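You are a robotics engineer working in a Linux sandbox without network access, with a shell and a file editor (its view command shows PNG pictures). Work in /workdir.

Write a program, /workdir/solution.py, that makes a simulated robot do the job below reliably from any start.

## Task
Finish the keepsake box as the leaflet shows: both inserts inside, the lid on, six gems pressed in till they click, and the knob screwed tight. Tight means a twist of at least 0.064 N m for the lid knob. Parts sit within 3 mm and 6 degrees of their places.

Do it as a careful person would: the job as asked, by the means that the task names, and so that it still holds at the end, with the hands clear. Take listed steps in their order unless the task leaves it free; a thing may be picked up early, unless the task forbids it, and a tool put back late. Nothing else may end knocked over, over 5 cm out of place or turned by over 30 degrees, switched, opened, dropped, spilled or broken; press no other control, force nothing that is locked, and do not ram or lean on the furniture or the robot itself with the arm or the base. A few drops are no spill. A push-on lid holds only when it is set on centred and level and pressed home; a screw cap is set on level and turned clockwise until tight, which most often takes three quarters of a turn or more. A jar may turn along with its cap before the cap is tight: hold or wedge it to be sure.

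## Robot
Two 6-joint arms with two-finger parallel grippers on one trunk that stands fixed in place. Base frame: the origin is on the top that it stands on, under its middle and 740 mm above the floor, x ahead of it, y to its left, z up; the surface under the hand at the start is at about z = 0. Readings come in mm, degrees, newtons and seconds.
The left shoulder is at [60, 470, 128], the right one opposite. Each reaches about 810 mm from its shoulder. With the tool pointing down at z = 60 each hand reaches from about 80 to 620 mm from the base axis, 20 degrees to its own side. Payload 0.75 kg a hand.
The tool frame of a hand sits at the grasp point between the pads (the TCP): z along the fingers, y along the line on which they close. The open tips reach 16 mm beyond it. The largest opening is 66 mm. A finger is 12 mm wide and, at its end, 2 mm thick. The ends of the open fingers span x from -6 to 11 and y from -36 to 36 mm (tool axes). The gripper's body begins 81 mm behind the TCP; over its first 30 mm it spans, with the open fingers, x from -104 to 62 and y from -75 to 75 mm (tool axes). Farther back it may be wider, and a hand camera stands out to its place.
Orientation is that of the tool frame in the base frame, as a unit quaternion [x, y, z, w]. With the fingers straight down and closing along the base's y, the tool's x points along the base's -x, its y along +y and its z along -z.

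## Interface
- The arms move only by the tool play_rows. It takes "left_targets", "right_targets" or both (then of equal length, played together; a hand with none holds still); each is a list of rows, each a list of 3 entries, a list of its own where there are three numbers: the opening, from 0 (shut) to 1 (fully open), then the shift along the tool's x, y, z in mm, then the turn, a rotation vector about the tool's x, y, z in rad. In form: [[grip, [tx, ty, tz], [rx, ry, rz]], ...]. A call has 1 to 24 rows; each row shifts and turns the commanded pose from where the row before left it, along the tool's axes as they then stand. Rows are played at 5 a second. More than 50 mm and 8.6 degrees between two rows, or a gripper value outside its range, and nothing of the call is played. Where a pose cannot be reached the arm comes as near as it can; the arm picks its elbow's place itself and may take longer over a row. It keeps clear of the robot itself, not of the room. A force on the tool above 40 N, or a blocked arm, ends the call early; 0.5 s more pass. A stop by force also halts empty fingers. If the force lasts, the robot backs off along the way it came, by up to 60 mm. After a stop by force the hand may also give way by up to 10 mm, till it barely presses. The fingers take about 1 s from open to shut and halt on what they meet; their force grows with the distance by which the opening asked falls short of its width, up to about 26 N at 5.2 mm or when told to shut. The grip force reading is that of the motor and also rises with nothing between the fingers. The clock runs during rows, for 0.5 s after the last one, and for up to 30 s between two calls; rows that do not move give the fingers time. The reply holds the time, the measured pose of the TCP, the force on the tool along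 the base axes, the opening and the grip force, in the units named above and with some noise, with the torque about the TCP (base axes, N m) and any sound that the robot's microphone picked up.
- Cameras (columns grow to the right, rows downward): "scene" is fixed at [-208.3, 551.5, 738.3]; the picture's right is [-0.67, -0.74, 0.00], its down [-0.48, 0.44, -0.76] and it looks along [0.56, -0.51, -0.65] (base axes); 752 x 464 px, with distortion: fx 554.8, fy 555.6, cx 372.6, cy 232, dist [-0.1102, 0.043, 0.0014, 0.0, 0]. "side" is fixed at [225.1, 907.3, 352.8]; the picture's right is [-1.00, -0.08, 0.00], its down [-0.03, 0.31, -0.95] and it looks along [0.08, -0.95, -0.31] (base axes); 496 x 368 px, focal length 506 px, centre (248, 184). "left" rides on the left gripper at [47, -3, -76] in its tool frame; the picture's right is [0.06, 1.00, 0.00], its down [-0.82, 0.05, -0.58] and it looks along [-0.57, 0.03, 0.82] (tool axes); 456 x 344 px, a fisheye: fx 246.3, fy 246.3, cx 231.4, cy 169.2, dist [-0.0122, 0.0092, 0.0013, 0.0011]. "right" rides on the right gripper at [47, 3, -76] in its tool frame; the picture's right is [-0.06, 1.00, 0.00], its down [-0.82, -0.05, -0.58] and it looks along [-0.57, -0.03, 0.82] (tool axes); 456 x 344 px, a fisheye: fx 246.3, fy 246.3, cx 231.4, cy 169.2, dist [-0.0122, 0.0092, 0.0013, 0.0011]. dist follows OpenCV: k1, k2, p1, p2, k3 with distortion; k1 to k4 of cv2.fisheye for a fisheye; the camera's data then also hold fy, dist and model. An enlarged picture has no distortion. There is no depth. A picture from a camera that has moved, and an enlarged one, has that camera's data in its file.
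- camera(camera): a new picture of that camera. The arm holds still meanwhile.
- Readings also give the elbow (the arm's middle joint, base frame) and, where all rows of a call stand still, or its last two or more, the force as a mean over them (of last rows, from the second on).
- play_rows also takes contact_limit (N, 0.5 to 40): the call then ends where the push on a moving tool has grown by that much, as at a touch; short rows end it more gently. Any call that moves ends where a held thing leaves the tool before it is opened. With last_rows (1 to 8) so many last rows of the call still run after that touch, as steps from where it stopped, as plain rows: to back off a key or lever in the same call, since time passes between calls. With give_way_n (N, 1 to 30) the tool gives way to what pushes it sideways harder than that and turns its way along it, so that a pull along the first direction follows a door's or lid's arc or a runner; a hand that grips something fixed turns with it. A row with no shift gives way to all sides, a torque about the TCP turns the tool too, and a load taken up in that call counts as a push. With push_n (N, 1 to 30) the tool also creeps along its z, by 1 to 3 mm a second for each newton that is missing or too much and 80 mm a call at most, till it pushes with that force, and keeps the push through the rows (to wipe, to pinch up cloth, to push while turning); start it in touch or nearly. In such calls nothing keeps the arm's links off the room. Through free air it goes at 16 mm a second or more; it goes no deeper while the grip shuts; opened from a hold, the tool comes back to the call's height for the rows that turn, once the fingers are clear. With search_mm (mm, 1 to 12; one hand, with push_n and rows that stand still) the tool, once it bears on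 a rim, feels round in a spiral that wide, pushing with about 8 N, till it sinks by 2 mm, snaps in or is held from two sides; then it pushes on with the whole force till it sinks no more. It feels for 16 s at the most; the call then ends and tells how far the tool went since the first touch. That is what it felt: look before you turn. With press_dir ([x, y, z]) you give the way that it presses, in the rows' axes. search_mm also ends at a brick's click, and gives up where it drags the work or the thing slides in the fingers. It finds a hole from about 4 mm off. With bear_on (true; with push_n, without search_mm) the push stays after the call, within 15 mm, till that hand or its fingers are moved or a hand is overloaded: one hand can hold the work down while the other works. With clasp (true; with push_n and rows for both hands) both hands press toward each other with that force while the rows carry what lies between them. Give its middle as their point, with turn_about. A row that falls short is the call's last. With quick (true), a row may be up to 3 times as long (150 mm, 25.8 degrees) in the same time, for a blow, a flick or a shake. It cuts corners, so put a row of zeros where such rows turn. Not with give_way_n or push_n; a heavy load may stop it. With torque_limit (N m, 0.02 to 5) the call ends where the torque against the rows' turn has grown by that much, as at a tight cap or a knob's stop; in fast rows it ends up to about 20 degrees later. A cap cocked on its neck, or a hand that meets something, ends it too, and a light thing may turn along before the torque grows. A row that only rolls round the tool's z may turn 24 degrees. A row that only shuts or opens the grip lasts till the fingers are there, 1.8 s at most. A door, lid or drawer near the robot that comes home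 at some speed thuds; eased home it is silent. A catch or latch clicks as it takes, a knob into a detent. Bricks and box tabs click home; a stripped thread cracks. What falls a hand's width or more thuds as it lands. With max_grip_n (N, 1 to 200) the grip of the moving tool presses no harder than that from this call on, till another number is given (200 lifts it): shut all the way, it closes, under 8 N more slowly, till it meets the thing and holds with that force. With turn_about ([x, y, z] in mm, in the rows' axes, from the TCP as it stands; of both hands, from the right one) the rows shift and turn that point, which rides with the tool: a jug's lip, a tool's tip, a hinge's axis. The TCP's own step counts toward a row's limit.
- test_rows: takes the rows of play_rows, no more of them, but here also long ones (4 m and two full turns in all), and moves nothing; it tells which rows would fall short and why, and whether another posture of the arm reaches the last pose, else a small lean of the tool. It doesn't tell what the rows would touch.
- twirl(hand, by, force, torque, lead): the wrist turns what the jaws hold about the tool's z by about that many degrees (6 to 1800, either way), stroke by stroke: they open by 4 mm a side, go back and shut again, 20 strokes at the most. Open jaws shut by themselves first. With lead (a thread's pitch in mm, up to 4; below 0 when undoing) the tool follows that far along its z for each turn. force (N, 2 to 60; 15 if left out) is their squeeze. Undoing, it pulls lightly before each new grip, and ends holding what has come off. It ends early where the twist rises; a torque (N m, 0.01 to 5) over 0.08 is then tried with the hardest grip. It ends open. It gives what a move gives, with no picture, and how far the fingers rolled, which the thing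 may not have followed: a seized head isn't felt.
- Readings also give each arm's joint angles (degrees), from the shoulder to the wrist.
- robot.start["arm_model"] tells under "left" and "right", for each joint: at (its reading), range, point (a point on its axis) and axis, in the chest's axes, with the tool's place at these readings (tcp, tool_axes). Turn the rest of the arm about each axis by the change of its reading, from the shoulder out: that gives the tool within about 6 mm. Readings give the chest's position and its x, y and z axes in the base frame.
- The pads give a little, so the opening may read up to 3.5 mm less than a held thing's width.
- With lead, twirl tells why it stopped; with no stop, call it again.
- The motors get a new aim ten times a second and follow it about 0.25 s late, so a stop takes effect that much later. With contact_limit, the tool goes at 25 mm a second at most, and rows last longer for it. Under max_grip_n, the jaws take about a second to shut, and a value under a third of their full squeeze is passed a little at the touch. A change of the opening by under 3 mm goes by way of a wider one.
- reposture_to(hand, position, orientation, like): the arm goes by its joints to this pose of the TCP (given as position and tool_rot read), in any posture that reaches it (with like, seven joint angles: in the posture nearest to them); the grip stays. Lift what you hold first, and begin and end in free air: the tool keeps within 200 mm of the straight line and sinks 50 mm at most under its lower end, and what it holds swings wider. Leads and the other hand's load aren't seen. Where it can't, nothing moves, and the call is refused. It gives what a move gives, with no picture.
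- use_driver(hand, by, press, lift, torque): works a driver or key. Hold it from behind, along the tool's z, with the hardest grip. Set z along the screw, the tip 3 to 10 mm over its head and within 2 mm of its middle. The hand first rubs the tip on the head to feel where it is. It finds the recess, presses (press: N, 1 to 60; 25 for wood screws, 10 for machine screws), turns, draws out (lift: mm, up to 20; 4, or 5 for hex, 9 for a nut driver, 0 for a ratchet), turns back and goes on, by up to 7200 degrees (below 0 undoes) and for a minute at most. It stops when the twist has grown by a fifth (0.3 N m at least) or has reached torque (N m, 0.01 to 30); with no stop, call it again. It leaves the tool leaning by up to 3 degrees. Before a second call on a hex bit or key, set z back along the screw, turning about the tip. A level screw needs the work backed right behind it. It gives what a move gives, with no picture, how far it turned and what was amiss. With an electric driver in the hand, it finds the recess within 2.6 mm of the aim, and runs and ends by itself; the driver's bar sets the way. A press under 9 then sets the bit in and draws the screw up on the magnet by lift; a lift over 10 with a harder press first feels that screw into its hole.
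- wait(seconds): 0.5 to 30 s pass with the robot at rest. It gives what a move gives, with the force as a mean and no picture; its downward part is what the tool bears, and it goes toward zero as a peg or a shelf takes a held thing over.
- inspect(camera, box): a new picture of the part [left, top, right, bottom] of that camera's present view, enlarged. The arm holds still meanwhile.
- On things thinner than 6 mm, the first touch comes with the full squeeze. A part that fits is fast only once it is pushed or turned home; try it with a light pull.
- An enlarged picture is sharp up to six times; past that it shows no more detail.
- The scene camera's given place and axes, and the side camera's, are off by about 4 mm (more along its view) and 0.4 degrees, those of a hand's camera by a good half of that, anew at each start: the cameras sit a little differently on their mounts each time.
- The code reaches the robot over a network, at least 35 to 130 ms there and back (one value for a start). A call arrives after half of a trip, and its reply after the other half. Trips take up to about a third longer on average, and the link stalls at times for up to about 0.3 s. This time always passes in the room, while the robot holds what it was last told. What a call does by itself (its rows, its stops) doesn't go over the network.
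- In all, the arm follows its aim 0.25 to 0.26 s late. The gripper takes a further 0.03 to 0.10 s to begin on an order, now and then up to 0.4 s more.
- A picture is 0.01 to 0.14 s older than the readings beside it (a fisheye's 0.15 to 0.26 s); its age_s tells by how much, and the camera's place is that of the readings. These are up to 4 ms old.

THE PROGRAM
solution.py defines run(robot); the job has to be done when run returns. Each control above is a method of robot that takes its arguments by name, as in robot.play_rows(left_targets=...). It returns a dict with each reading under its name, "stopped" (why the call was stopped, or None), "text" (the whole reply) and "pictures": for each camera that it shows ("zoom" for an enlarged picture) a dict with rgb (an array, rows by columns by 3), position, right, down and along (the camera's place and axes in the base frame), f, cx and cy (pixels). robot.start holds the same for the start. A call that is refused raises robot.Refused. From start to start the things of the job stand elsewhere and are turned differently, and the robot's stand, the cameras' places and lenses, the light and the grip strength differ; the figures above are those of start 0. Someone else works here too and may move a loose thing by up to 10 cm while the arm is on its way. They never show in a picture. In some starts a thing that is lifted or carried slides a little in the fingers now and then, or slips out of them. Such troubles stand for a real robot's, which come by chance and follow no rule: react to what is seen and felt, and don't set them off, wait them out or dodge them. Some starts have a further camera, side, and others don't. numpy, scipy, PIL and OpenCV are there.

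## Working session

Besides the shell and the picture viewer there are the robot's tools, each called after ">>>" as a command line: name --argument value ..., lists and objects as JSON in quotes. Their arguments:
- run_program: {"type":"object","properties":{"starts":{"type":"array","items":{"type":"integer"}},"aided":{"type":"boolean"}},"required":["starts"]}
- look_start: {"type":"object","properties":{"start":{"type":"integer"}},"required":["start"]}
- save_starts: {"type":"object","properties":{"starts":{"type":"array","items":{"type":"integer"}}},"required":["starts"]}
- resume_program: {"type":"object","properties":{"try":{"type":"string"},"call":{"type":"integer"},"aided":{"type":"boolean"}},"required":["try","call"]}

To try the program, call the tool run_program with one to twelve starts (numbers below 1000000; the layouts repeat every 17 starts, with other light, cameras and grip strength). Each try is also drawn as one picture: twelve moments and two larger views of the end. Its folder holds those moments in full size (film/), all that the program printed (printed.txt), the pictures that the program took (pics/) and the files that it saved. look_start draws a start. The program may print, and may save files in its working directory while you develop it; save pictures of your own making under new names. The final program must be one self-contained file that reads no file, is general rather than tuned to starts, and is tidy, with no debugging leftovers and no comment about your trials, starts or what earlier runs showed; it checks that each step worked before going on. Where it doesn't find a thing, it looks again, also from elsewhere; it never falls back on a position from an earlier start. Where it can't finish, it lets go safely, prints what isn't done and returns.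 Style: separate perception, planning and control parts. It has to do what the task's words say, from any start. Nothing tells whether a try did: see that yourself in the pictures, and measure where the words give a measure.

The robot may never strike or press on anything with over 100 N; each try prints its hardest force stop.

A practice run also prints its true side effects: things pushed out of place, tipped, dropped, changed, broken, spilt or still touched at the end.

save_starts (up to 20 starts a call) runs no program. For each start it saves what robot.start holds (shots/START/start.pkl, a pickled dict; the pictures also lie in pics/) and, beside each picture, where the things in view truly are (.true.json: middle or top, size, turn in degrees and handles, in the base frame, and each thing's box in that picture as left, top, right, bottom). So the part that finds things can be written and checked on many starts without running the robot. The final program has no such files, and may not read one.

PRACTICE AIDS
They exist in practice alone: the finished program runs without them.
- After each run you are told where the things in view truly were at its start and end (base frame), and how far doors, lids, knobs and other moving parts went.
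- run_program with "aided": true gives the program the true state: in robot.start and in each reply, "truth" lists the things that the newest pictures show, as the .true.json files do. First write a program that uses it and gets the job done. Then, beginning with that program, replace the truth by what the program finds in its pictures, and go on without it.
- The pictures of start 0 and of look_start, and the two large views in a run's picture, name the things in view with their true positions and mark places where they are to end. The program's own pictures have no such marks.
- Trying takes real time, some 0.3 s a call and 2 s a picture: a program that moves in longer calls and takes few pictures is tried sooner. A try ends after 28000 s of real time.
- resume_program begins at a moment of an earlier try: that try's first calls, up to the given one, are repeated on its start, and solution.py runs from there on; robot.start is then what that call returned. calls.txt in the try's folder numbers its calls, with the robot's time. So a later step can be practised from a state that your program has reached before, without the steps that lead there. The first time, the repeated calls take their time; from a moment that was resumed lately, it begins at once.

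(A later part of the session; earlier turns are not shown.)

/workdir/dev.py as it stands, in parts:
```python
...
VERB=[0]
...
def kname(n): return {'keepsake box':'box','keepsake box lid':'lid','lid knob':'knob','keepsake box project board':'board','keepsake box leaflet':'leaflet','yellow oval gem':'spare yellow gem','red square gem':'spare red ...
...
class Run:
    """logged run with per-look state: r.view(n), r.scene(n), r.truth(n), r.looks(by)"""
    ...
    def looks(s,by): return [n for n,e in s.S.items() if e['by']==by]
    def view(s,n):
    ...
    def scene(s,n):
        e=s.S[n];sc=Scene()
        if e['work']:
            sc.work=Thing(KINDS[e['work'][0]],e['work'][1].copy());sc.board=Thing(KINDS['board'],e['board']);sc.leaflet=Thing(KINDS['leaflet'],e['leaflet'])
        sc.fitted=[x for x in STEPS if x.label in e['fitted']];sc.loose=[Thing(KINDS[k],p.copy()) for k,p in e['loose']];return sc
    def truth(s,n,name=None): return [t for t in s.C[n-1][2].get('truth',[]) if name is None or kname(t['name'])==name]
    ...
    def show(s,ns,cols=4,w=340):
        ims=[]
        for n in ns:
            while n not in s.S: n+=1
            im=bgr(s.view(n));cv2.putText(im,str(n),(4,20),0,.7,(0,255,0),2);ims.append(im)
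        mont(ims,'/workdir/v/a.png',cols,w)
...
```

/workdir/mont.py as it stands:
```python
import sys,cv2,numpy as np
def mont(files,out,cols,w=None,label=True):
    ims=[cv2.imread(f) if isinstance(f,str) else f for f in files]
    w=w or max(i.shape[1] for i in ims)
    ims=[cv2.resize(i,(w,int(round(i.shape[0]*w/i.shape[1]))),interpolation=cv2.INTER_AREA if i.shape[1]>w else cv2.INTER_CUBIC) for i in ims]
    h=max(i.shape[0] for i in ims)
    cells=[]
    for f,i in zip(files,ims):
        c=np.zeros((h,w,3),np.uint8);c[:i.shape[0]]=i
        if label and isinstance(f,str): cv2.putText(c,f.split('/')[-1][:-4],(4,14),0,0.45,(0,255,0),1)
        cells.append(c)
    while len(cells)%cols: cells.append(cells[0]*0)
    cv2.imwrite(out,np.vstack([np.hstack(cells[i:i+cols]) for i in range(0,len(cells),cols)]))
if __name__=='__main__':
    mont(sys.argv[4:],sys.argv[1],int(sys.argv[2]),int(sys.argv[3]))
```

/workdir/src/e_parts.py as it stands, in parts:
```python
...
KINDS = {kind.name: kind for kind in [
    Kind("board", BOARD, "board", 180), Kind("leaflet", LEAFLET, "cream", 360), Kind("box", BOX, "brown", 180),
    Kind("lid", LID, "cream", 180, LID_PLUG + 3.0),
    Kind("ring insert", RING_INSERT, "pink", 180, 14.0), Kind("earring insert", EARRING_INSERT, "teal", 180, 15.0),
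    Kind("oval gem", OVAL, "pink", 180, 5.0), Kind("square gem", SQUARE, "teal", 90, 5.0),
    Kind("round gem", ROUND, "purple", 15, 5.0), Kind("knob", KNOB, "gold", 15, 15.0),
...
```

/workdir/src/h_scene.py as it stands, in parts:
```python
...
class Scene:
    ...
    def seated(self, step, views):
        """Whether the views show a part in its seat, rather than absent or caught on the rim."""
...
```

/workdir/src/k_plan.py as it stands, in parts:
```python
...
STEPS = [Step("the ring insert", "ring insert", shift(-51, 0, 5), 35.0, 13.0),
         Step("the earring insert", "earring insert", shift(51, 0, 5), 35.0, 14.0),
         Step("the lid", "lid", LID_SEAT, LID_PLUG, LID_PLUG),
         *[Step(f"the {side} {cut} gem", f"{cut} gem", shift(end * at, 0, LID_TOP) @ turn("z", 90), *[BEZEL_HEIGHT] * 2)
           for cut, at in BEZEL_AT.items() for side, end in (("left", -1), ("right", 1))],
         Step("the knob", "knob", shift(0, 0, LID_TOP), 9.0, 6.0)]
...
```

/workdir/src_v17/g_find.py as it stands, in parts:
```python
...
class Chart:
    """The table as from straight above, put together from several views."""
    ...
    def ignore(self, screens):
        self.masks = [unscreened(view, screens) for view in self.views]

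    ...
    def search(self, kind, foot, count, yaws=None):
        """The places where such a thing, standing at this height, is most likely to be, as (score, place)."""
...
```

```bash
cd /workdir && cat src/p_job.py
```

```text
# ======================================================================================
# Control: looking, carrying and fitting
# ======================================================================================

KNOB_GRIP, KNOB_BEARING, KNOB_TWIST, KNOB_ROLL = 20.0, 9.0, 0.11, 160.0


def refit(thing, views, spread, screens=(), axes=np.eye(3), least=0.3):
    """Updates a thing's pose from new views; it is a setback if the thing isn't there."""
    fit = fit_outline(views, thing.shape, thing.place, spread, screens, axes)
    note("fit", thing.kind.name, fit.support, fit.weakest, fit.count, d6(fit.place, thing.place))
    if fit.support < least:
        raise Setback(f"the {thing.kind.name} isn't where it was")
    thing.place = fit.place
    return fit


class Worker:
    """Both arms and what they can do. One works at a time while the other is parked."""

    def __init__(self, robot):
        self.arms = [Arm(robot, "left"), Arm(robot, "right")]
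        self.scene, self.surveys = Scene(), 0

    def park(self, arm):
        if not arm.parked:
            arm.move(*route(arm, park_pose(arm.side), self.scene.screens()))
            arm.parked = True

    def go(self, arm, tool, opening=None):
        self.park(self.arms[arm is self.arms[0]])
        arm.parked = False
        if opening is not None:
            arm.opening = opening
        arm.move(*route(arm, tool, self.scene.screens(arm.load and arm.load.part)))

    def survey(self):
        """Looks over the whole table with both hands and finds everything anew."""
        views, self.surveys = [], self.surveys + 1
        for arm in self.arms:
            own = []
            for tool in survey_poses(arm.side, self.surveys - 1):
                if strain(arm, shift(0, 0, -35) @ tool) is not None:
                    self.go(arm, tool, FULL_OPENING)
                    own.append(arm.look())
            if self.scene.work is None:
                calibrate_mount(arm.model, own)
            views += own
        self.scene.take_in(views)

    def examine(self, part):
        """Finds how a loose part lies: from above and, as a small one may be upside down, from the side."""
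        screens = self.scene.screens(part) + self.scene.ground()[1:]
        arm, tool = top_vantage(self.arms, part, screens)
        self.go(arm, tool, FULL_OPENING)
        fits = self.scene.guesses(part, arm.look(part.points, 18))
        scores, sides = np.array([fit.support for fit in fits]), []
        note("examine", part.kind.name, arm.side, scores, np.array([tilt_of(fit.place) for fit in fits]))
        if scores.max() < 0.3:
            raise Setback(f"what was taken for the {part.kind.name} is something else")
        scores[0] += 0.03
        while len(fits) > 1 and len(sides) < 3 and np.diff(np.sort(scores))[-1] < (0.15 if sides else 0.3):
            part.place = fits[np.argmax(scores)].place
            vantage = side_vantage(self.arms, part, screens, sides)
            if vantage is None:
                break
            self.go(*vantage, FULL_OPENING)
            sides.append(vantage[0].look(part.points, 14))
            scores += [side_support(part.kind, fit, sides[-1], screens) for fit in fits]
            note("side", vantage[0].side, scores)
        part.place = fits[np.argmax(scores)].place
        note("lies", part.middle, tilt_of(part.place), yaw_of(part.place))

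    def pick(self, part, arm, grasp):
        """Takes a part, checks the fingers' opening, lifts it and sees how it sits in them."""
        doubt, rims = leeway(part.place), self.scene.rims()
        self.go(arm, raised(arm.model, part.place @ grasp.hold, (part.place @ grasp.hold)[2, 3] + 45), grasp.opening)
        views = [arm.look(part.points, 12)]
        refit(part, views, [4, 4, 2, doubt, doubt, 3], rims)
        arm.poise(part.place @ grasp.hold, 20, 2.0)
        views.append(arm.look(part.points, 6))
        refit(part, views, [1.5, 1.5, 2, doubt, doubt, 2], rims)
        arm.poise(part.place @ grasp.hold, 20, 1.1)
        arm.lower(part.place @ grasp.hold, free=True)
        note("lowered", d6(arm.tool, part.place @ grasp.hold))
        origin = arm.tool
        arm.grip(0, max_grip_n=200)
        note("gripped", arm.width, grasp.width)
        if not -4.5 < arm.width - grasp.width < 3:
            arm.grip(grasp.opening)
            raise Setback(f"the fingers missed the {part.kind.name}")
        arm.load = Load(part, grasp, inverse(part.place) @ origin, origin, arm.width)
        arm.rise(40)
        self.see_hold(arm, arm.look(part.points, 8))

    def see_hold(self, arm, view):
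        """Sees how the load sits in the fingers, in which it may have slid or swung."""
        load = arm.load
        refit(load.part, [view], [2, 1, 1.5, 1, 3, 1.5], axes=arm.tool)
        load.hold = inverse(load.part.place) @ arm.tool
        note("hold", d6(inverse(load.hold), inverse(load.grasp.hold)), arm.width)

    def set_down(self, arm, tool):
        """Lowers the load till it stands, with the tool at about this pose, and lets go."""
        self.go(arm, raised(arm.model, tool, tool[2, 3] + 30))
        arm.poise(tool, 18, 3.0)
        arm.lower(shift(0, 0, -3) @ tool)
        note("set down", d6(arm.tool, tool))
        arm.grip(arm.load.grasp.opening)
        arm.rise(45)

    def recover(self):
        """After a setback: a load goes back to where it came from, and the hands rise clear."""
        for arm in self.arms:
            if not arm.parked:
                arm.rise(max(100 - arm.tool[2, 3], 5))
                if arm.load:
                    self.set_down(arm, arm.load.origin)

    def withdraw(self):
        """Lets go of any load and parks both hands."""
        for _ in range(3):
            try:
                self.recover()
                for arm in self.arms:
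                    self.park(arm)
                return
            except Setback as setback:
                print(f"Clearing the hands: {setback}.")

    def install(self, step):
        """Fetches a part, by stopovers if it lies badly or far off, and sets it in its seat."""
        scene = self.scene
        parts = [part for part in scene.loose if part.kind is step.kind]
        if not parts:
            raise Setback(f"no loose {step.kind.name} is in sight")
        seat = scene.work.place @ step.seat
        part = min(parts, key=lambda part: (scene.mishaps(part), np.linalg.norm((part.place - seat)[:2, 3])))
        for _ in range(5):
            scene.awkward.append((part.kind, part.middle))
            self.examine(part)
            situation = self.arms, part, step, scene, scene.screens(part)
            plan = plan_fitting(*situation) or plan_shifting(*situation)
            if plan is None:
                raise Setback(f"no hand can take the {part.kind.name} where it lies")
            scene.awkward.pop()
            note("PLAN", step.label, plan.arm.side, plan.grasp.yaw, plan.grasp.lean, plan.final, plan.cost, plan.place[:3, 3], tilt_of(plan.place))
            self.pick(part, plan.arm, plan.grasp)
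            if plan.final:
                return self.set_in(plan.arm, step, inverse(scene.work.place) @ plan.place)
            self.set_down(plan.arm, plan.place @ plan.arm.load.hold)
        raise Setback(f"the {part.kind.name} won't lie so that it can be fitted")

    def entry(self, arm, step, seat, sunk=0.0):
        """The tool's pose at which its load has gone so far into its seat."""
        return self.scene.work.place @ shift(0, 0, step.entry - sunk) @ seat @ arm.load.hold

    def around(self, seat):
        return apply(self.scene.work.place @ shift(*seat[:3, 3]), [(x, y, 0) for x in (-42, 42) for y in (-30, 30)])

    def see_work(self, arm, seat, views, spread):
        """Adds a view past the load to the others and updates the work's pose from them."""
        part, work = arm.load.part, self.scene.work
        view = arm.look(np.vstack([self.around(seat) if part.kind.small else work.points, part.points]))
        self.see_hold(arm, view)
        view.screens.append(part.screen)
        return refit(work, views + [view], spread, self.scene.fitted_screens(), least=0.45), view

    def align(self, arm, step, seat):
        """Brings the load over its seat, looks at both, and lowers it till the two just meet."""
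        part, work, views = arm.load.part, self.scene.work, []
        self.scene.level_work()
        goal = self.entry(arm, step, seat)
        if part.kind.small:
            self.go(arm, shift(0, 0, 30) @ goal)
            self.see_work(arm, seat, [], FAR_LOOK)
        else:
            self.go(arm, aside(arm, goal, work))
            fit, view = self.see_work(arm, seat, [], FAR_LOOK)
            if fit.weakest < 0.25:
                raise Setback("the box isn't where it was")
            views.append(view)
            arm.move(shift(0, 0, 20) @ self.entry(arm, step, seat))
        arm.poise(self.entry(arm, step, seat), 16, 1.5)
        self.see_work(arm, seat, views, NEAR_LOOK)
        arm.poise(self.entry(arm, step, seat), 16, 0.7)
        arm.lower(self.entry(arm, step, seat))
        note("entry", d6(arm.tool, self.entry(arm, step, seat)))

    def sink(self, arm, home, enough):
        """Lowers the load toward a pose. If it stays higher than is enough, it feels round for the way in."""
        if arm.lower(shift(0, 0, -2) @ home) - 2 > enough:
            note("down", d6(arm.tool, home))
            arm.feel_in(10)
        note("sunk", d6(arm.tool, home))
        if (arm.tool - home)[2, 3] > max(enough, 4.2):
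            raise Setback(f"the {arm.load.part.kind.name} doesn't go in")

    def set_in(self, arm, step, seat):
        """Lowers the load into its seat as far as the fingers allow, and lets go."""
        name = step.kind.name
        if name.endswith("insert"):
            self.set_in_insert(arm, step, seat)
        else:
            self.align(arm, step, seat)
            home = self.entry(arm, step, seat, step.depth)
            if step.gem:
                arm.lower(shift(0, 0, -2) @ home)
                note("down", d6(arm.tool, home))
            elif name == "lid":
                self.sink(arm, home, 2.0)
                arm.press([10, 20])
            else:
                self.sink(arm, home, 3.3)
                arm.screw(KNOB_ROLL, KNOB_BEARING, KNOB_TWIST)
        arm.grip(arm.width + 8)
        arm.rise(40)

    def set_in_insert(self, arm, step, seat):
        """An insert goes in over the low divider, well clear of the end wall, and then slides up to that wall."""
        inward, outward = (shift(mm * np.sign(seat[0, 3]), 0, 0) @ seat for mm in (-4, 3))
        self.align(arm, step, inward)
        self.sink(arm, self.entry(arm, step, inward, 6), 3.3)
        arm.slide(self.entry(arm, step, outward, 8))
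        arm.lower(self.entry(arm, step, outward, step.depth), free=True)
        note("down", d6(arm.tool, self.entry(arm, step, outward, step.depth)))

    def sits(self, step):
        """Sees from above and at a slant whether a part is in its seat."""
        scene, views = self.scene, []
        scene.level_work()
        part = Thing(step.kind, scene.work.place @ step.seat)
        for arm, tool in seat_vantages(self.arms, part, scene.work, scene.screens()):
            self.go(arm, tool, FULL_OPENING)
            views.append(arm.look(self.around(step.seat) if step.kind.small else scene.work.points))
        return scene.seated(step, views)

    def reach_onto(self, step, hold, opening, roll=None):
        """Poises a hand over a part that is in its seat; returns the arm and the tool's pose for the hold."""
        scene, work = self.scene, self.scene.work
        scene.level_work()
        others = [scene.leaflet.screen] + scene.fitted_screens()
        arm, tool = plan_touch(self.arms, work.place @ step.seat, hold, others, roll)
        hold = inverse(work.place) @ tool
        self.go(arm, shift(0, 0, 35) @ tool, opening)
        cover = [(step.kind.hull, work.place @ step.seat)] + scene.fitted_screens()
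        refit(work, [arm.look(self.around(step.seat))], FAR_LOOK, cover, least=0.45)
        arm.poise(work.place @ hold, 20, 1.1)
        return arm, work.place @ hold

    @property
    def clicks(self):
        return sum(arm.clicks for arm in self.arms)

    def press_gem(self, step):
        """Presses on a gem with the shut fingertips, harder and harder till it clicks."""
        clicks = self.clicks
        arm, touch = self.reach_onto(step, shift(0, 0, step.kind.high[2]) @ turn("y", 180) @ inverse(TIPS), 3)
        arm.lower(shift(0, 0, -3) @ touch)
        arm.press([6, 12, 20, 28], lambda: self.clicks > clicks)
        note("tip press", d6(arm.tool, touch), self.clicks - clicks)
        arm.rise(35)

    def tighten(self, step):
        """Screws the knob down, with a new grip for each stroke, till it twice withstands the twist."""
        grasp, held = Grasp(step.kind, 0, 0, higher=2.5), 0
        for _ in range(8):
            arm, tool = self.reach_onto(step, grasp.hold, grasp.opening, -KNOB_ROLL)
            arm.lower(tool, free=True)
            note("at knob", d6(arm.tool, tool))
            arm.grip(0, max_grip_n=KNOB_GRIP)
            start, gripped = arm.q[5], abs(arm.width - grasp.width) < 4
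            note("gripped", arm.width, grasp.width)
            tight = gripped and arm.screw(start + 40 if held else KNOB_ROLL, KNOB_BEARING, KNOB_TWIST)
            note("stroke", arm.q[5] - start, tight, d6(arm.tool, tool)[:3], arm.width)
            arm.grip(grasp.opening)
            arm.rise(40)
            if not gripped:
                raise Setback("the fingers missed the knob")
            held = held + 1 if tight else 0
            if held == 2:
                return
        raise Setback("the knob doesn't get tight")


# ======================================================================================
# The job
# ======================================================================================

ATTEMPTS = 5


def carry_out(worker, step, again=False):
    """Does one step, or sees to it again; after a setback it looks round and tries anew. Tells whether it is done."""
    scene, clicks = worker.scene, worker.clicks
    if again:
        scene.fitted.remove(step)
    for attempt in range(ATTEMPTS):
        try:
            if attempt or scene.work is None:
                worker.recover()
                worker.survey()
            if not ((attempt or again) and worker.sits(step)):
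                again = False
                worker.install(step)
                if worker.clicks <= clicks and not worker.sits(step):
                    raise Setback(f"the {step.kind.name} isn't in its seat")
            if step.gem and worker.clicks <= clicks:
                worker.press_gem(step)
                if worker.clicks <= clicks and not again:
                    raise Setback("the gem doesn't click")
            if step.kind.name == "knob":
                worker.tighten(step)
            scene.add(step)
            return True
        except Setback as setback:
            print(f"Fitting {step.label}: {setback}.")
            note("SETBACK", step.label, setback)
    return False


def mend_gems(worker):
    """If a gem was heard to pop out, goes over them all till as many have clicked as were fitted."""
    gems = [step for step in worker.scene.fitted if step.gem]
    for step in gems:
        if worker.clicks < len(gems):
            carry_out(worker, step, again=True)


def run(robot):
    worker = Worker(robot)
    for step in STEPS:
        if not carry_out(worker, step) and not step.kind.small:
            break
        if step in STEPS[-2:]:
            mend_gems(worker)
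    worker.withdraw()
    undone = [step.label for step in STEPS if step not in worker.scene.fitted]
    if worker.clicks < sum(step.gem for step in worker.scene.fitted):
        undone.append("a gem that popped out again")
    print("Not done: " + ", ".join(undone) + "." if undone else "The keepsake box is finished.")
```

```bash
cd /workdir && cat t45.py; cat dev.py; cat rec.py; cat mk.sh; time python3 t45.py 2>&1 | tail -80
```

```text
from dev import *
import time
R=runs('018');VERB[0]=0
for r in R:
    L=r.looks('sits');o=[]
    for a,b in zip(L[::2],L[1::2]):
        sc=r.scene(a);step=STEPS[len(sc.fitted)]
        T=r.truth(b,step.kind.name)
        try: res=sc.seated(step,[r.view(a),r.view(b)])
        except Setback as e: res='SB'
        o.append('%s z%s:%s'%(step.kind.name[:4],T and int(T[0]['centre'][2]),res))
        if len(sc.fitted)==0 and a==L[0]:
            for st in STEPS[1:3]:
                sc=r.scene(a)
                try: o.append('[empty %s:%s]'%(st.kind.name[:3],sc.seated(st,[r.view(a),r.view(b)])))
                except Setback: o.append('[SB]')
    print(r.name[-2:],*o)
VERB[0]=1
for nm,k in (('018_start58',1),('018_start51',2),('018_start59',2),('018_start55',1),('018_start62',0)):
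    r=Run(nm);S=r.looks('survey');groups=np.split(S,np.where(np.diff(S)>12)[0]+1);g=groups[k if k<len(groups) else -1][:10]
    sc=r.scene(g[0]) if k else r.scene(r.looks('examine')[0]);t=time.time();print(nm,g,len(sc.fitted));sc.take_in([r.view(n) for n in g]);print(time.time()-t)
import glob,sys,pickle,json,os
for _f in sorted(glob.glob('/workdir/src/[a-y]_*.py')):
    exec(compile(open(_f).read(),_f,'exec'),globals())
np.set_printoptions(precision=2,suppress=True,linewidth=170)
def start(s): return pickle.load(open(f'/workdir/shots/{s}/start.pkl','rb'))
def readpose(r,s): return pose(Rotation.from_quat(r[s+'_tool_rot']).as_matrix(),r[s+'_position'])
from mont import mont
def draw(view,shape,place,im=None,col=(0,255,0),screens=(),up=1):
    if im is None:
        im=np.ascontiguousarray(view.rgb[:,:,::-1].astype(np.uint8))
        if up!=1: im=cv2.resize(im,None,fx=up,fy=up,interpolation=cv2.INTER_CUBIC)
    eye=apply(inverse(place),view.eye)
    for pts,d,w in shape.contours(eye,5/view.scale(place[:3,3])/up):
        if not len(pts): continue
        P=apply(place,pts);keep=view.sees(P,screens)
        for u,v in (view.pixels(P)[keep]+0.5)*up-0.5:
            if 0<=u<im.shape[1]-1 and 0<=v<im.shape[0]-1: im[int(round(v)),int(round(u))]=col
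    return im
S9=[23,25,26,28,30,31,33,18]
def log9(s): return pickle.load(open(f'/workdir/runs/009_start{s}/log.pkl','rb'))
def picof(e): return list(e['r']['pictures'].values())[0]

def handviews(s):
    st,L=log9(s);M={side:Kinematics(st,side) for side in('left','right')};V=[]
    for e in L:
        if e.get('pic'):
            v=HandView(picof(e),M[e['side']],e['q'],e['last'][e['side']+'_grip_width']);v.tag=e['tag'];v.thing=e.get('thing');v.side=e['side'];V.append(v)
    return st,M,V,L[-1]['things']
def load(run):
    d=glob.glob(f'/workdir/runs/{run}*')[0];st,C=pickle.load(open(d+'/log.pkl','rb'))
    for n,kw,r in C:
        if isinstance(r,dict):
            for p in r['pictures'].values(): p['rgb']=cv2.imdecode(p['rgb'],1)
    return st,C
def pics(run,ns,cols=4,w=340,gamma=.8):
    st,C=load(run);ims=[]
    for n in ns:
        while not C[n-1][2]['pictures']: n+=1
        im=np.ascontiguousarray((255*(list(C[n-1][2]['pictures'].values())[0]['rgb'][:,:,::-1]/255.)**gamma).astype(np.uint8));cv2.putText(im,str(n),(4,20),0,.7,(0,255,0),2);ims.append(im)
    mont(ims,'/workdir/v/a.png',cols,w)
def extra(r): return [l for l in r['text'].split('\n') if not l.startswith(('left_','right_','chest','time','left joints','right joints'))]
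def track(st,C):
    """yield (n, side, kw, r, commanded q, read q) by integrating the rows"""
    K={s:Kinematics(st,s) for s in('left','right')};T={s:readpose(st,s) for s in K}
    for i,(n,kw,r) in enumerate(C):
        for s in K:
            if s+'_targets' in kw and isinstance(r,dict):
                for g,t,w in kw[s+'_targets']: T[s]=T[s]@pose(Rotation.from_rotvec(w).as_matrix(),t)
                q=K[s].solve(readpose(r,s),near=K[s].from_readings(r[s+'_joint angles']))
                if r['stopped'] or 'push_n' in kw or 'out of reach' in r['text']: T[s]=readpose(r,s)
                yield i+1,s,kw,r,K[s].solve(T[s],near=q),q
S16=[40,42,43,45,48,50]
def run16(s):
    st,C=load(f'016_start{s}');OUT,cal,truths,off=pickle.load(open(f'/workdir/runs/016_start{s}/out.pkl','rb'))
    M={side:Kinematics(st,side) for side in('left','right')}
    for k,m in M.items(): m.offsets,m.mount=cal[k]
    V=[]
    for tag,n,side,q,w,t in OUT:
        v=HandView(list(C[n-1][2]['pictures'].values())[0],M[side],q,w);v.tag=tag;v.t=t;v.side=side;V.append(v)
    return st,C,M,V,truths,off
def bgr(v,g=.8): return np.ascontiguousarray((255*(v.rgb[:,:,::-1]/255.)**g).astype(np.uint8))
VERB=[0]
def note(*a):
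    if VERB[0]: print('   #',*[('%.2f'%x if isinstance(x,float) else x) for x in a])
def kname(n): return {'keepsake box':'box','keepsake box lid':'lid','lid knob':'knob','keepsake box project board':'board','keepsake box leaflet':'leaflet','yellow oval gem':'spare yellow gem','red square gem':'spare red gem'}.get(n,n)
def d6(a,b): d=difference(a,b);d[3:]=np.degrees(d[3:]);return d
class Run:
    """logged run with per-look state: r.view(n), r.scene(n), r.truth(n), r.looks(by)"""
    def __init__(s,name):
        s.dir=sorted(glob.glob(f'/workdir/runs/{name}*'))[0];s.st,s.C=pickle.load(open(s.dir+'/log.pkl','rb'));s.S=pickle.load(open(s.dir+'/state.pkl','rb'));s.name=s.dir.split('/')[-1];s.M={}
    def looks(s,by): return [n for n,e in s.S.items() if e['by']==by]
    def view(s,n):
        e=s.S[n]
        if e['by']=='survey':
            later=[x for k,x in s.S.items() if k>n and x['side']==e['side'] and x['work']];c=later[0] if later else e
        else: c=e
        key=(e['side'],c['offsets'].tobytes())
        if key not in s.M: m=s.M[key]=Kinematics(s.st,e['side']);m.offsets,m.mount=c['offsets'],c['mount']
        p=list(s.C[n-1][2]['pictures'].values())[0]
        return HandView({**p,'rgb':cv2.imdecode(p['rgb'],1)},s.M[key],e['q'],e['width'])
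    def scene(s,n):
        e=s.S[n];sc=Scene()
        if e['work']:
            sc.work=Thing(KINDS[e['work'][0]],e['work'][1].copy());sc.board=Thing(KINDS['board'],e['board']);sc.leaflet=Thing(KINDS['leaflet'],e['leaflet'])
        sc.fitted=[x for x in STEPS if x.label in e['fitted']];sc.loose=[Thing(KINDS[k],p.copy()) for k,p in e['loose']];return sc
    def truth(s,n,name=None): return [t for t in s.C[n-1][2].get('truth',[]) if name is None or kname(t['name'])==name]
    def notes(s,a,b):
        for l in open(s.dir+'/notes.txt'):
            if a<=int(l.split()[0])<=b: print(' '.join(l.split())[:150])
    def show(s,ns,cols=4,w=340):
        ims=[]
        for n in ns:
            while n not in s.S: n+=1
            im=bgr(s.view(n));cv2.putText(im,str(n),(4,20),0,.7,(0,255,0),2);ims.append(im)
        mont(ims,'/workdir/v/a.png',cols,w)
def runs(prefix): return [Run(d.split('/')[-1]) for d in sorted(glob.glob(f'/workdir/runs/{prefix}*')) if os.path.exists(d+'/state.pkl')]


import pickle
NOTES = []
def note(*a):
    NOTES.append((len(CALLS), ' '.join(np.array2string(x, precision=2, suppress_small=True) if isinstance(x, np.ndarray) else (f'{x:.2f}' if isinstance(x, float) else str(x)) for x in a)))
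CALLS = []
def d6(a,b):
    d=difference(a,b);d[3:]=np.degrees(d[3:]);return d
class Recorder:
    def __init__(s, robot):
        s._r = robot; s.start = robot.start; s.Refused = robot.Refused
    def __getattr__(s, name):
        def call(**kw):
            try: r = getattr(s._r, name)(**kw)
            except s._r.Refused as e:
                CALLS.append((name, kw, 'REFUSED ' + str(e))); raise
            c = dict(r); c['pictures'] = {k: {**p, 'rgb': cv2.imencode('.png', p['rgb'])[1]} for k, p in r.get('pictures', {}).items()} if name in ('camera', 'inspect') else {}
            CALLS.append((name, kw, c)); return r
        return call
_run = run
def run(robot):
    try: _run(Recorder(robot))
    finally:
        pickle.dump((robot.start, CALLS), open('log.pkl', 'wb'))
        pickle.dump(STATE, open('state.pkl', 'wb'))
        open('notes.txt', 'w').write(''.join(f'{n} {t}\n' for n, t in NOTES))
STATE, WORKERS = {}, []
_look, _init = Arm.look, Worker.__init__
def init2(s, r): _init(s, r); WORKERS.append(s)
def look2(s, *a, **k):
    import sys
    v = _look(s, *a, **k); sc = WORKERS[-1].scene
    STATE[len(CALLS)] = dict(side=s.side,q=s.q.copy(),width=s.width,offsets=s.model.offsets.copy(),mount=s.model.mount.copy(),by=sys._getframe(1).f_code.co_name,
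          work=sc.work and (sc.work.kind.name,sc.work.place.copy()),board=sc.board and sc.board.place.copy(),leaflet=sc.leaflet and sc.leaflet.place.copy(),fitted=[x.label for x in sc.fitted],
          loose=[(t.kind.name,t.place.copy()) for t in sc.loose],load=s.load and (s.load.part.kind.name,s.load.hold.copy()))
    return v
Arm.look, Worker.__init__ = look2, init2
#!/bin/bash
# mk.sh [extra.py] : development build with the recorder
cd /workdir; cat src/[a-y]_*.py $1 rec.py > solution.py; python3 -m py_compile solution.py
51 ring z26:True [empty ear:True] [empty lid:False] ring z26:True earr z37:False lid z54:True
52 ring z26:True [empty ear:True] [empty lid:False] earr z25:True lid z54:True
54 ring z26:True [empty ear:True] [empty lid:False] ring z26:True earr z25:True lid z54:True
55 ring z26:True [empty ear:False] [empty lid:False] ring z26:True ring z26:True ring z26:True ring z26:True
57 ring z26:True [empty ear:True] [empty lid:False] earr z25:True lid z54:True
58 ring z26:True [empty ear:False] [empty lid:False] earr z41:False earr z41:False lid z20:False lid z20:False lid z20:False lid z20:False
59 ring z26:True [empty ear:True] [empty lid:False] earr z25:True lid z54:True lid z54:False
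60 ring z26:True [empty ear:True] [empty lid:False] earr z25:True lid z54:True
62 ring z26:True [empty ear:True] [empty lid:False] earr z25:True lid z54:True
64 ring z26:True [empty ear:False] [empty lid:False] ring z26:False ring z26:True earr z25:True lid z54:True
65 ring z26:True [empty ear:True] [empty lid:False] earr z25:True lid z54:True
67 ring z26:True [empty ear:True] [empty lid:False] earr z25:True lid z54:True
018_start58 [101 103 105 107 109 113 115 117 119 121] 1
   # work 0.54 0.43 [324.17  89.14   8.05] 90.89
   # found earring insert 0.61 [682. 364.   4.]
   # found lid 0.46 [360. 372.   4.]
   # found oval gem 0.94 [160.  42.   4.]
   # found square gem 0.90 [202. 166.   4.]
   # found square gem 0.88 [ 174. -202.    4.]
   # found oval gem 0.86 [252. -20.   4.]
   # found knob 0.84 [ 350. -150.    4.]
   # found spare red gem 0.80 [ 218. -178.    4.]
   # found round gem 0.74 [ 448. -252.    4.]
   # found round gem 0.64 [260.  56.   4.]
   # found spare yellow gem 0.39 [ 274. -122.    4.]
5.533128023147583
018_start51 [154 156 158 160 162 165 167 169 171 173] 2
   # found lid 0.43 [374.  38.  36.]
   # found square gem 0.96 [ 212. -288.    4.]
   # found square gem 0.93 [ 478. -226.    4.]
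   # found spare red gem 0.87 [ 268. -228.    4.]
   # found round gem 0.85 [ 334. -102.    4.]
   # found oval gem 0.83 [ 528. -206.    4.]
   # found knob 0.81 [ 334. -390.    4.]
   # found round gem 0.80 [232.   4.   4.]
   # found oval gem 0.78 [298. -22.   4.]
   # found spare yellow gem 0.54 [ 324. -172.    4.]
3.7939767837524414
018_start59 [140 142 144 146 148 152 154 156 158 160] 2
   # work 0.46 0.32 [ 552.87 -166.29    8.11] -0.81
   # found square gem 0.98 [196. 106.   4.]
   # found square gem 0.94 [ 410. -252.    4.]
   # found oval gem 0.92 [ 356. -192.    4.]
   # found spare red gem 0.91 [ 214. -180.    4.]
   # found oval gem 0.86 [352. -62.   4.]
   # found round gem 0.77 [ 208. -260.    4.]
   # found knob 0.76 [412. -82.   4.]
   # found round gem 0.73 [ 352. -302.    4.]
   # found spare yellow gem 0.58 [ 272. -124.    4.]
4.331164121627808
018_start55 [57 59 61 63 65 69 71 73 75 77] 0
   # work 0.72 0.68 [373.07  42.78   7.77] 89.28
   # found earring insert 0.84 [ 422. -394.    4.]
   # found lid 0.50 [272. 134.   4.]
   # found ring insert 0.48 [368. 104.  36.]
   # found square gem 0.95 [208.  32.   4.]
   # found oval gem 0.93 [294.   8.   4.]
   # found knob 0.89 [ 220. -308.    4.]
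   # found square gem 0.87 [448. -62.   4.]
   # found oval gem 0.86 [ 228. -188.    4.]
   # found spare red gem 0.84 [ 266. -224.    4.]
   # found round gem 0.66 [ 294. -386.    4.]
   # found round gem 0.62 [ 262. -334.    4.]
   # found spare yellow gem 0.53 [ 324. -168.    4.]
6.1572184562683105
018_start62 [ 5  7  9 11 13 16 18 20 22 24] 0
   # work 0.81 0.74 [372.55 -59.9    7.96] 90.27
   # found ring insert 0.92 [280. 198.   4.]
   # found earring insert 0.88 [ 292. -392.    4.]
   # found lid 0.54 [478. 254.   4.]
   # found square gem 0.97 [ 220. -216.    4.]
   # found oval gem 0.96 [ 414. -208.    4.]
   # found spare red gem 0.91 [ 268. -326.    4.]
   # found oval gem 0.90 [ 526. -388.    4.]
   # found square gem 0.89 [450. -40.   4.]
   # found knob 0.85 [ 174. -228.    4.]
   # found round gem 0.84 [ 458. -204.    4.]
   # found round gem 0.76 [ 334. -482.    4.]
   # found spare yellow gem 0.64 [ 322. -270.    4.]
6.4763805866241455
real	0m38.080s
user	0m50.634s
sys	0m1.044s
```

```bash
cd /workdir && cat > t46.py <<'E'
from dev import *
VERB[0]=1
r=Run('018_start64');L=r.looks('sits');a,b=L[:2];sc=r.scene(a);print(sc.seated(STEPS[0],[r.view(a),r.view(b)]))
r2=Run('018_start59');L2=r2.looks('sits');print(L2);a2,b2=L2[-2:];sc=r2.scene(a2);print(sc.work.place[:3,3],r2.truth(b2,'box'),sc.seated(STEPS[2],[r2.view(a2),r2.view(b2)]))
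for nm,k in (('018_start58',1),('018_start51',2),('018_start59',2)):
    r=Run(nm);S=r.looks('survey');groups=np.split(S,np.where(np.diff(S)>12)[0]+1);g=groups[k if k<len(groups) else -1][:10]
    sc=r.scene(g[0]);ch=Chart([r.view(n) for n in g],sc.board);ch.ignore([sc.leaflet.screen])
    print(nm,sc.work.place[:3,3])
    for t in r.truth(g[0])+r.truth(g[5]):
        if kname(t['name']) in('lid','box','earring insert'): print('  T',t['name'],t['centre'])
    for n,f in (('lid',42),('lid',4),('earring insert',36),('earring insert',4),('box',8)):
        print(n,f,[(round(float(s),2),p[:2,3]) for s,p in ch.search(KINDS[n],f,3)])
r=Run('018_start58');r.show([103,105,115,117],4,400)
E
rm -f v/a.png; python3 t46.py
```

```text
   # tie [0.74 0.64] [-0.71  1.28  1.54] [-1.79  1.67  1.08]
   # seated ring insert [0.37 0.3  0.44 0.22 0.24] 145 [ 0.92 -1.04  2.11 -0.11  0.62  0.01]
True
[59, 62, 99, 102, 133, 136, 163, 236]
   # tie [0.06 0.05] [ 3.69 -2.36  2.04] [ 3.76 -3.03  1.74]
[ 552.87 -166.29    8.  ] [{'name': 'keepsake box', 'centre': [320.0, 91.0, 28.0], 'size': [210.0, 58.0, 40.0], 'yaw': -90.0, 'tilt': 0, 'foot_top_z': [8.0, 48.0]}] False
018_start58 [323.53  85.71   8.  ]
  T earring insert [318.0, 34.0, 41.0]
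  T keepsake box lid [354.0, 370.0, 20.0]
  T keepsake box [320.0, 87.0, 28.0]
  T earring insert [318.0, 34.0, 41.0]
  T keepsake box lid [354.0, 370.0, 20.0]
  T keepsake box [320.0, 87.0, 28.0]
lid 42 [(0.3, array([352., 366.])), (0.22, array([  26., -206.])), (0.21, array([  32., -114.]))]
lid 4 [(0.46, array([360., 372.])), (0.14, array([ 30., -48.])), (0.13, array([ 414., -164.]))]
earring insert 36 [(0.6, array([324.,  36.])), (0.44, array([656., 340.])), (0.42, array([656., 612.]))]
earring insert 4 [(0.61, array([682., 368.])), (0.59, array([ 682., -316.])), (0.53, array([ 682., -592.]))]
box 8 [(0.21, array([322.,  88.])), (0.18, array([324., 186.])), (0.09, array([254., 166.]))]
018_start51 [374.23  36.42   8.  ]
  T earring insert [370.0, -13.0, 25.0]
  T keepsake box lid [369.0, 37.0, 54.0]
  T keepsake box [369.0, 37.0, 28.0]
  T earring insert [370.0, -13.0, 25.0]
  T keepsake box lid [369.0, 37.0, 54.0]
  T keepsake box [369.0, 37.0, 28.0]
lid 42 [(0.45, array([374.,  38.])), (0.18, array([590., 318.])), (0.16, array([580., 254.]))]
lid 4 [(0.19, array([382.,  32.])), (0.18, array([608., 354.])), (0.17, array([632., 318.]))]
earring insert 36 [(0.55, array([ 364., -618.])), (0.52, array([682., 588.])), (0.52, array([ 678., -592.]))]
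earring insert 4 [(0.17, array([ 146., -618.])), (0.07, array([ 434., -230.])), (0.07, array([ 174., -272.]))]
box 8 [(0.13, array([364.,  18.])), (0.11, array([298., -92.])), (0.1, array([388., -92.]))]
018_start59 [323.35  90.22   8.  ]
  T earring insert [321.0, 41.0, 25.0]
  T keepsake box lid [320.0, 92.0, 54.0]
  T keepsake box [320.0, 91.0, 28.0]
  T earring insert [321.0, 41.0, 25.0]
  T keepsake box lid [320.0, 92.0, 54.0]
  T keepsake box [320.0, 91.0, 28.0]
lid 42 [(0.39, array([322.,  92.])), (0.11, array([246., 170.])), (0.1, array([328., 386.]))]
lid 4 [(0.26, array([328.,  88.])), (0.13, array([256., 162.])), (0.12, array([336., 406.]))]
earring insert 36 [(0.5, array([656., 616.])), (0.46, array([656., 334.])), (0.41, array([ 654., -290.]))]
earring insert 4 [(0.71, array([680., 590.])), (0.7, array([680., 362.])), (0.56, array([ 678., -308.]))]
box 8 [(0.25, array([ 544., -170.])), (0.23, array([310.,  64.])), (0.1, array([ 268., -298.]))]
```

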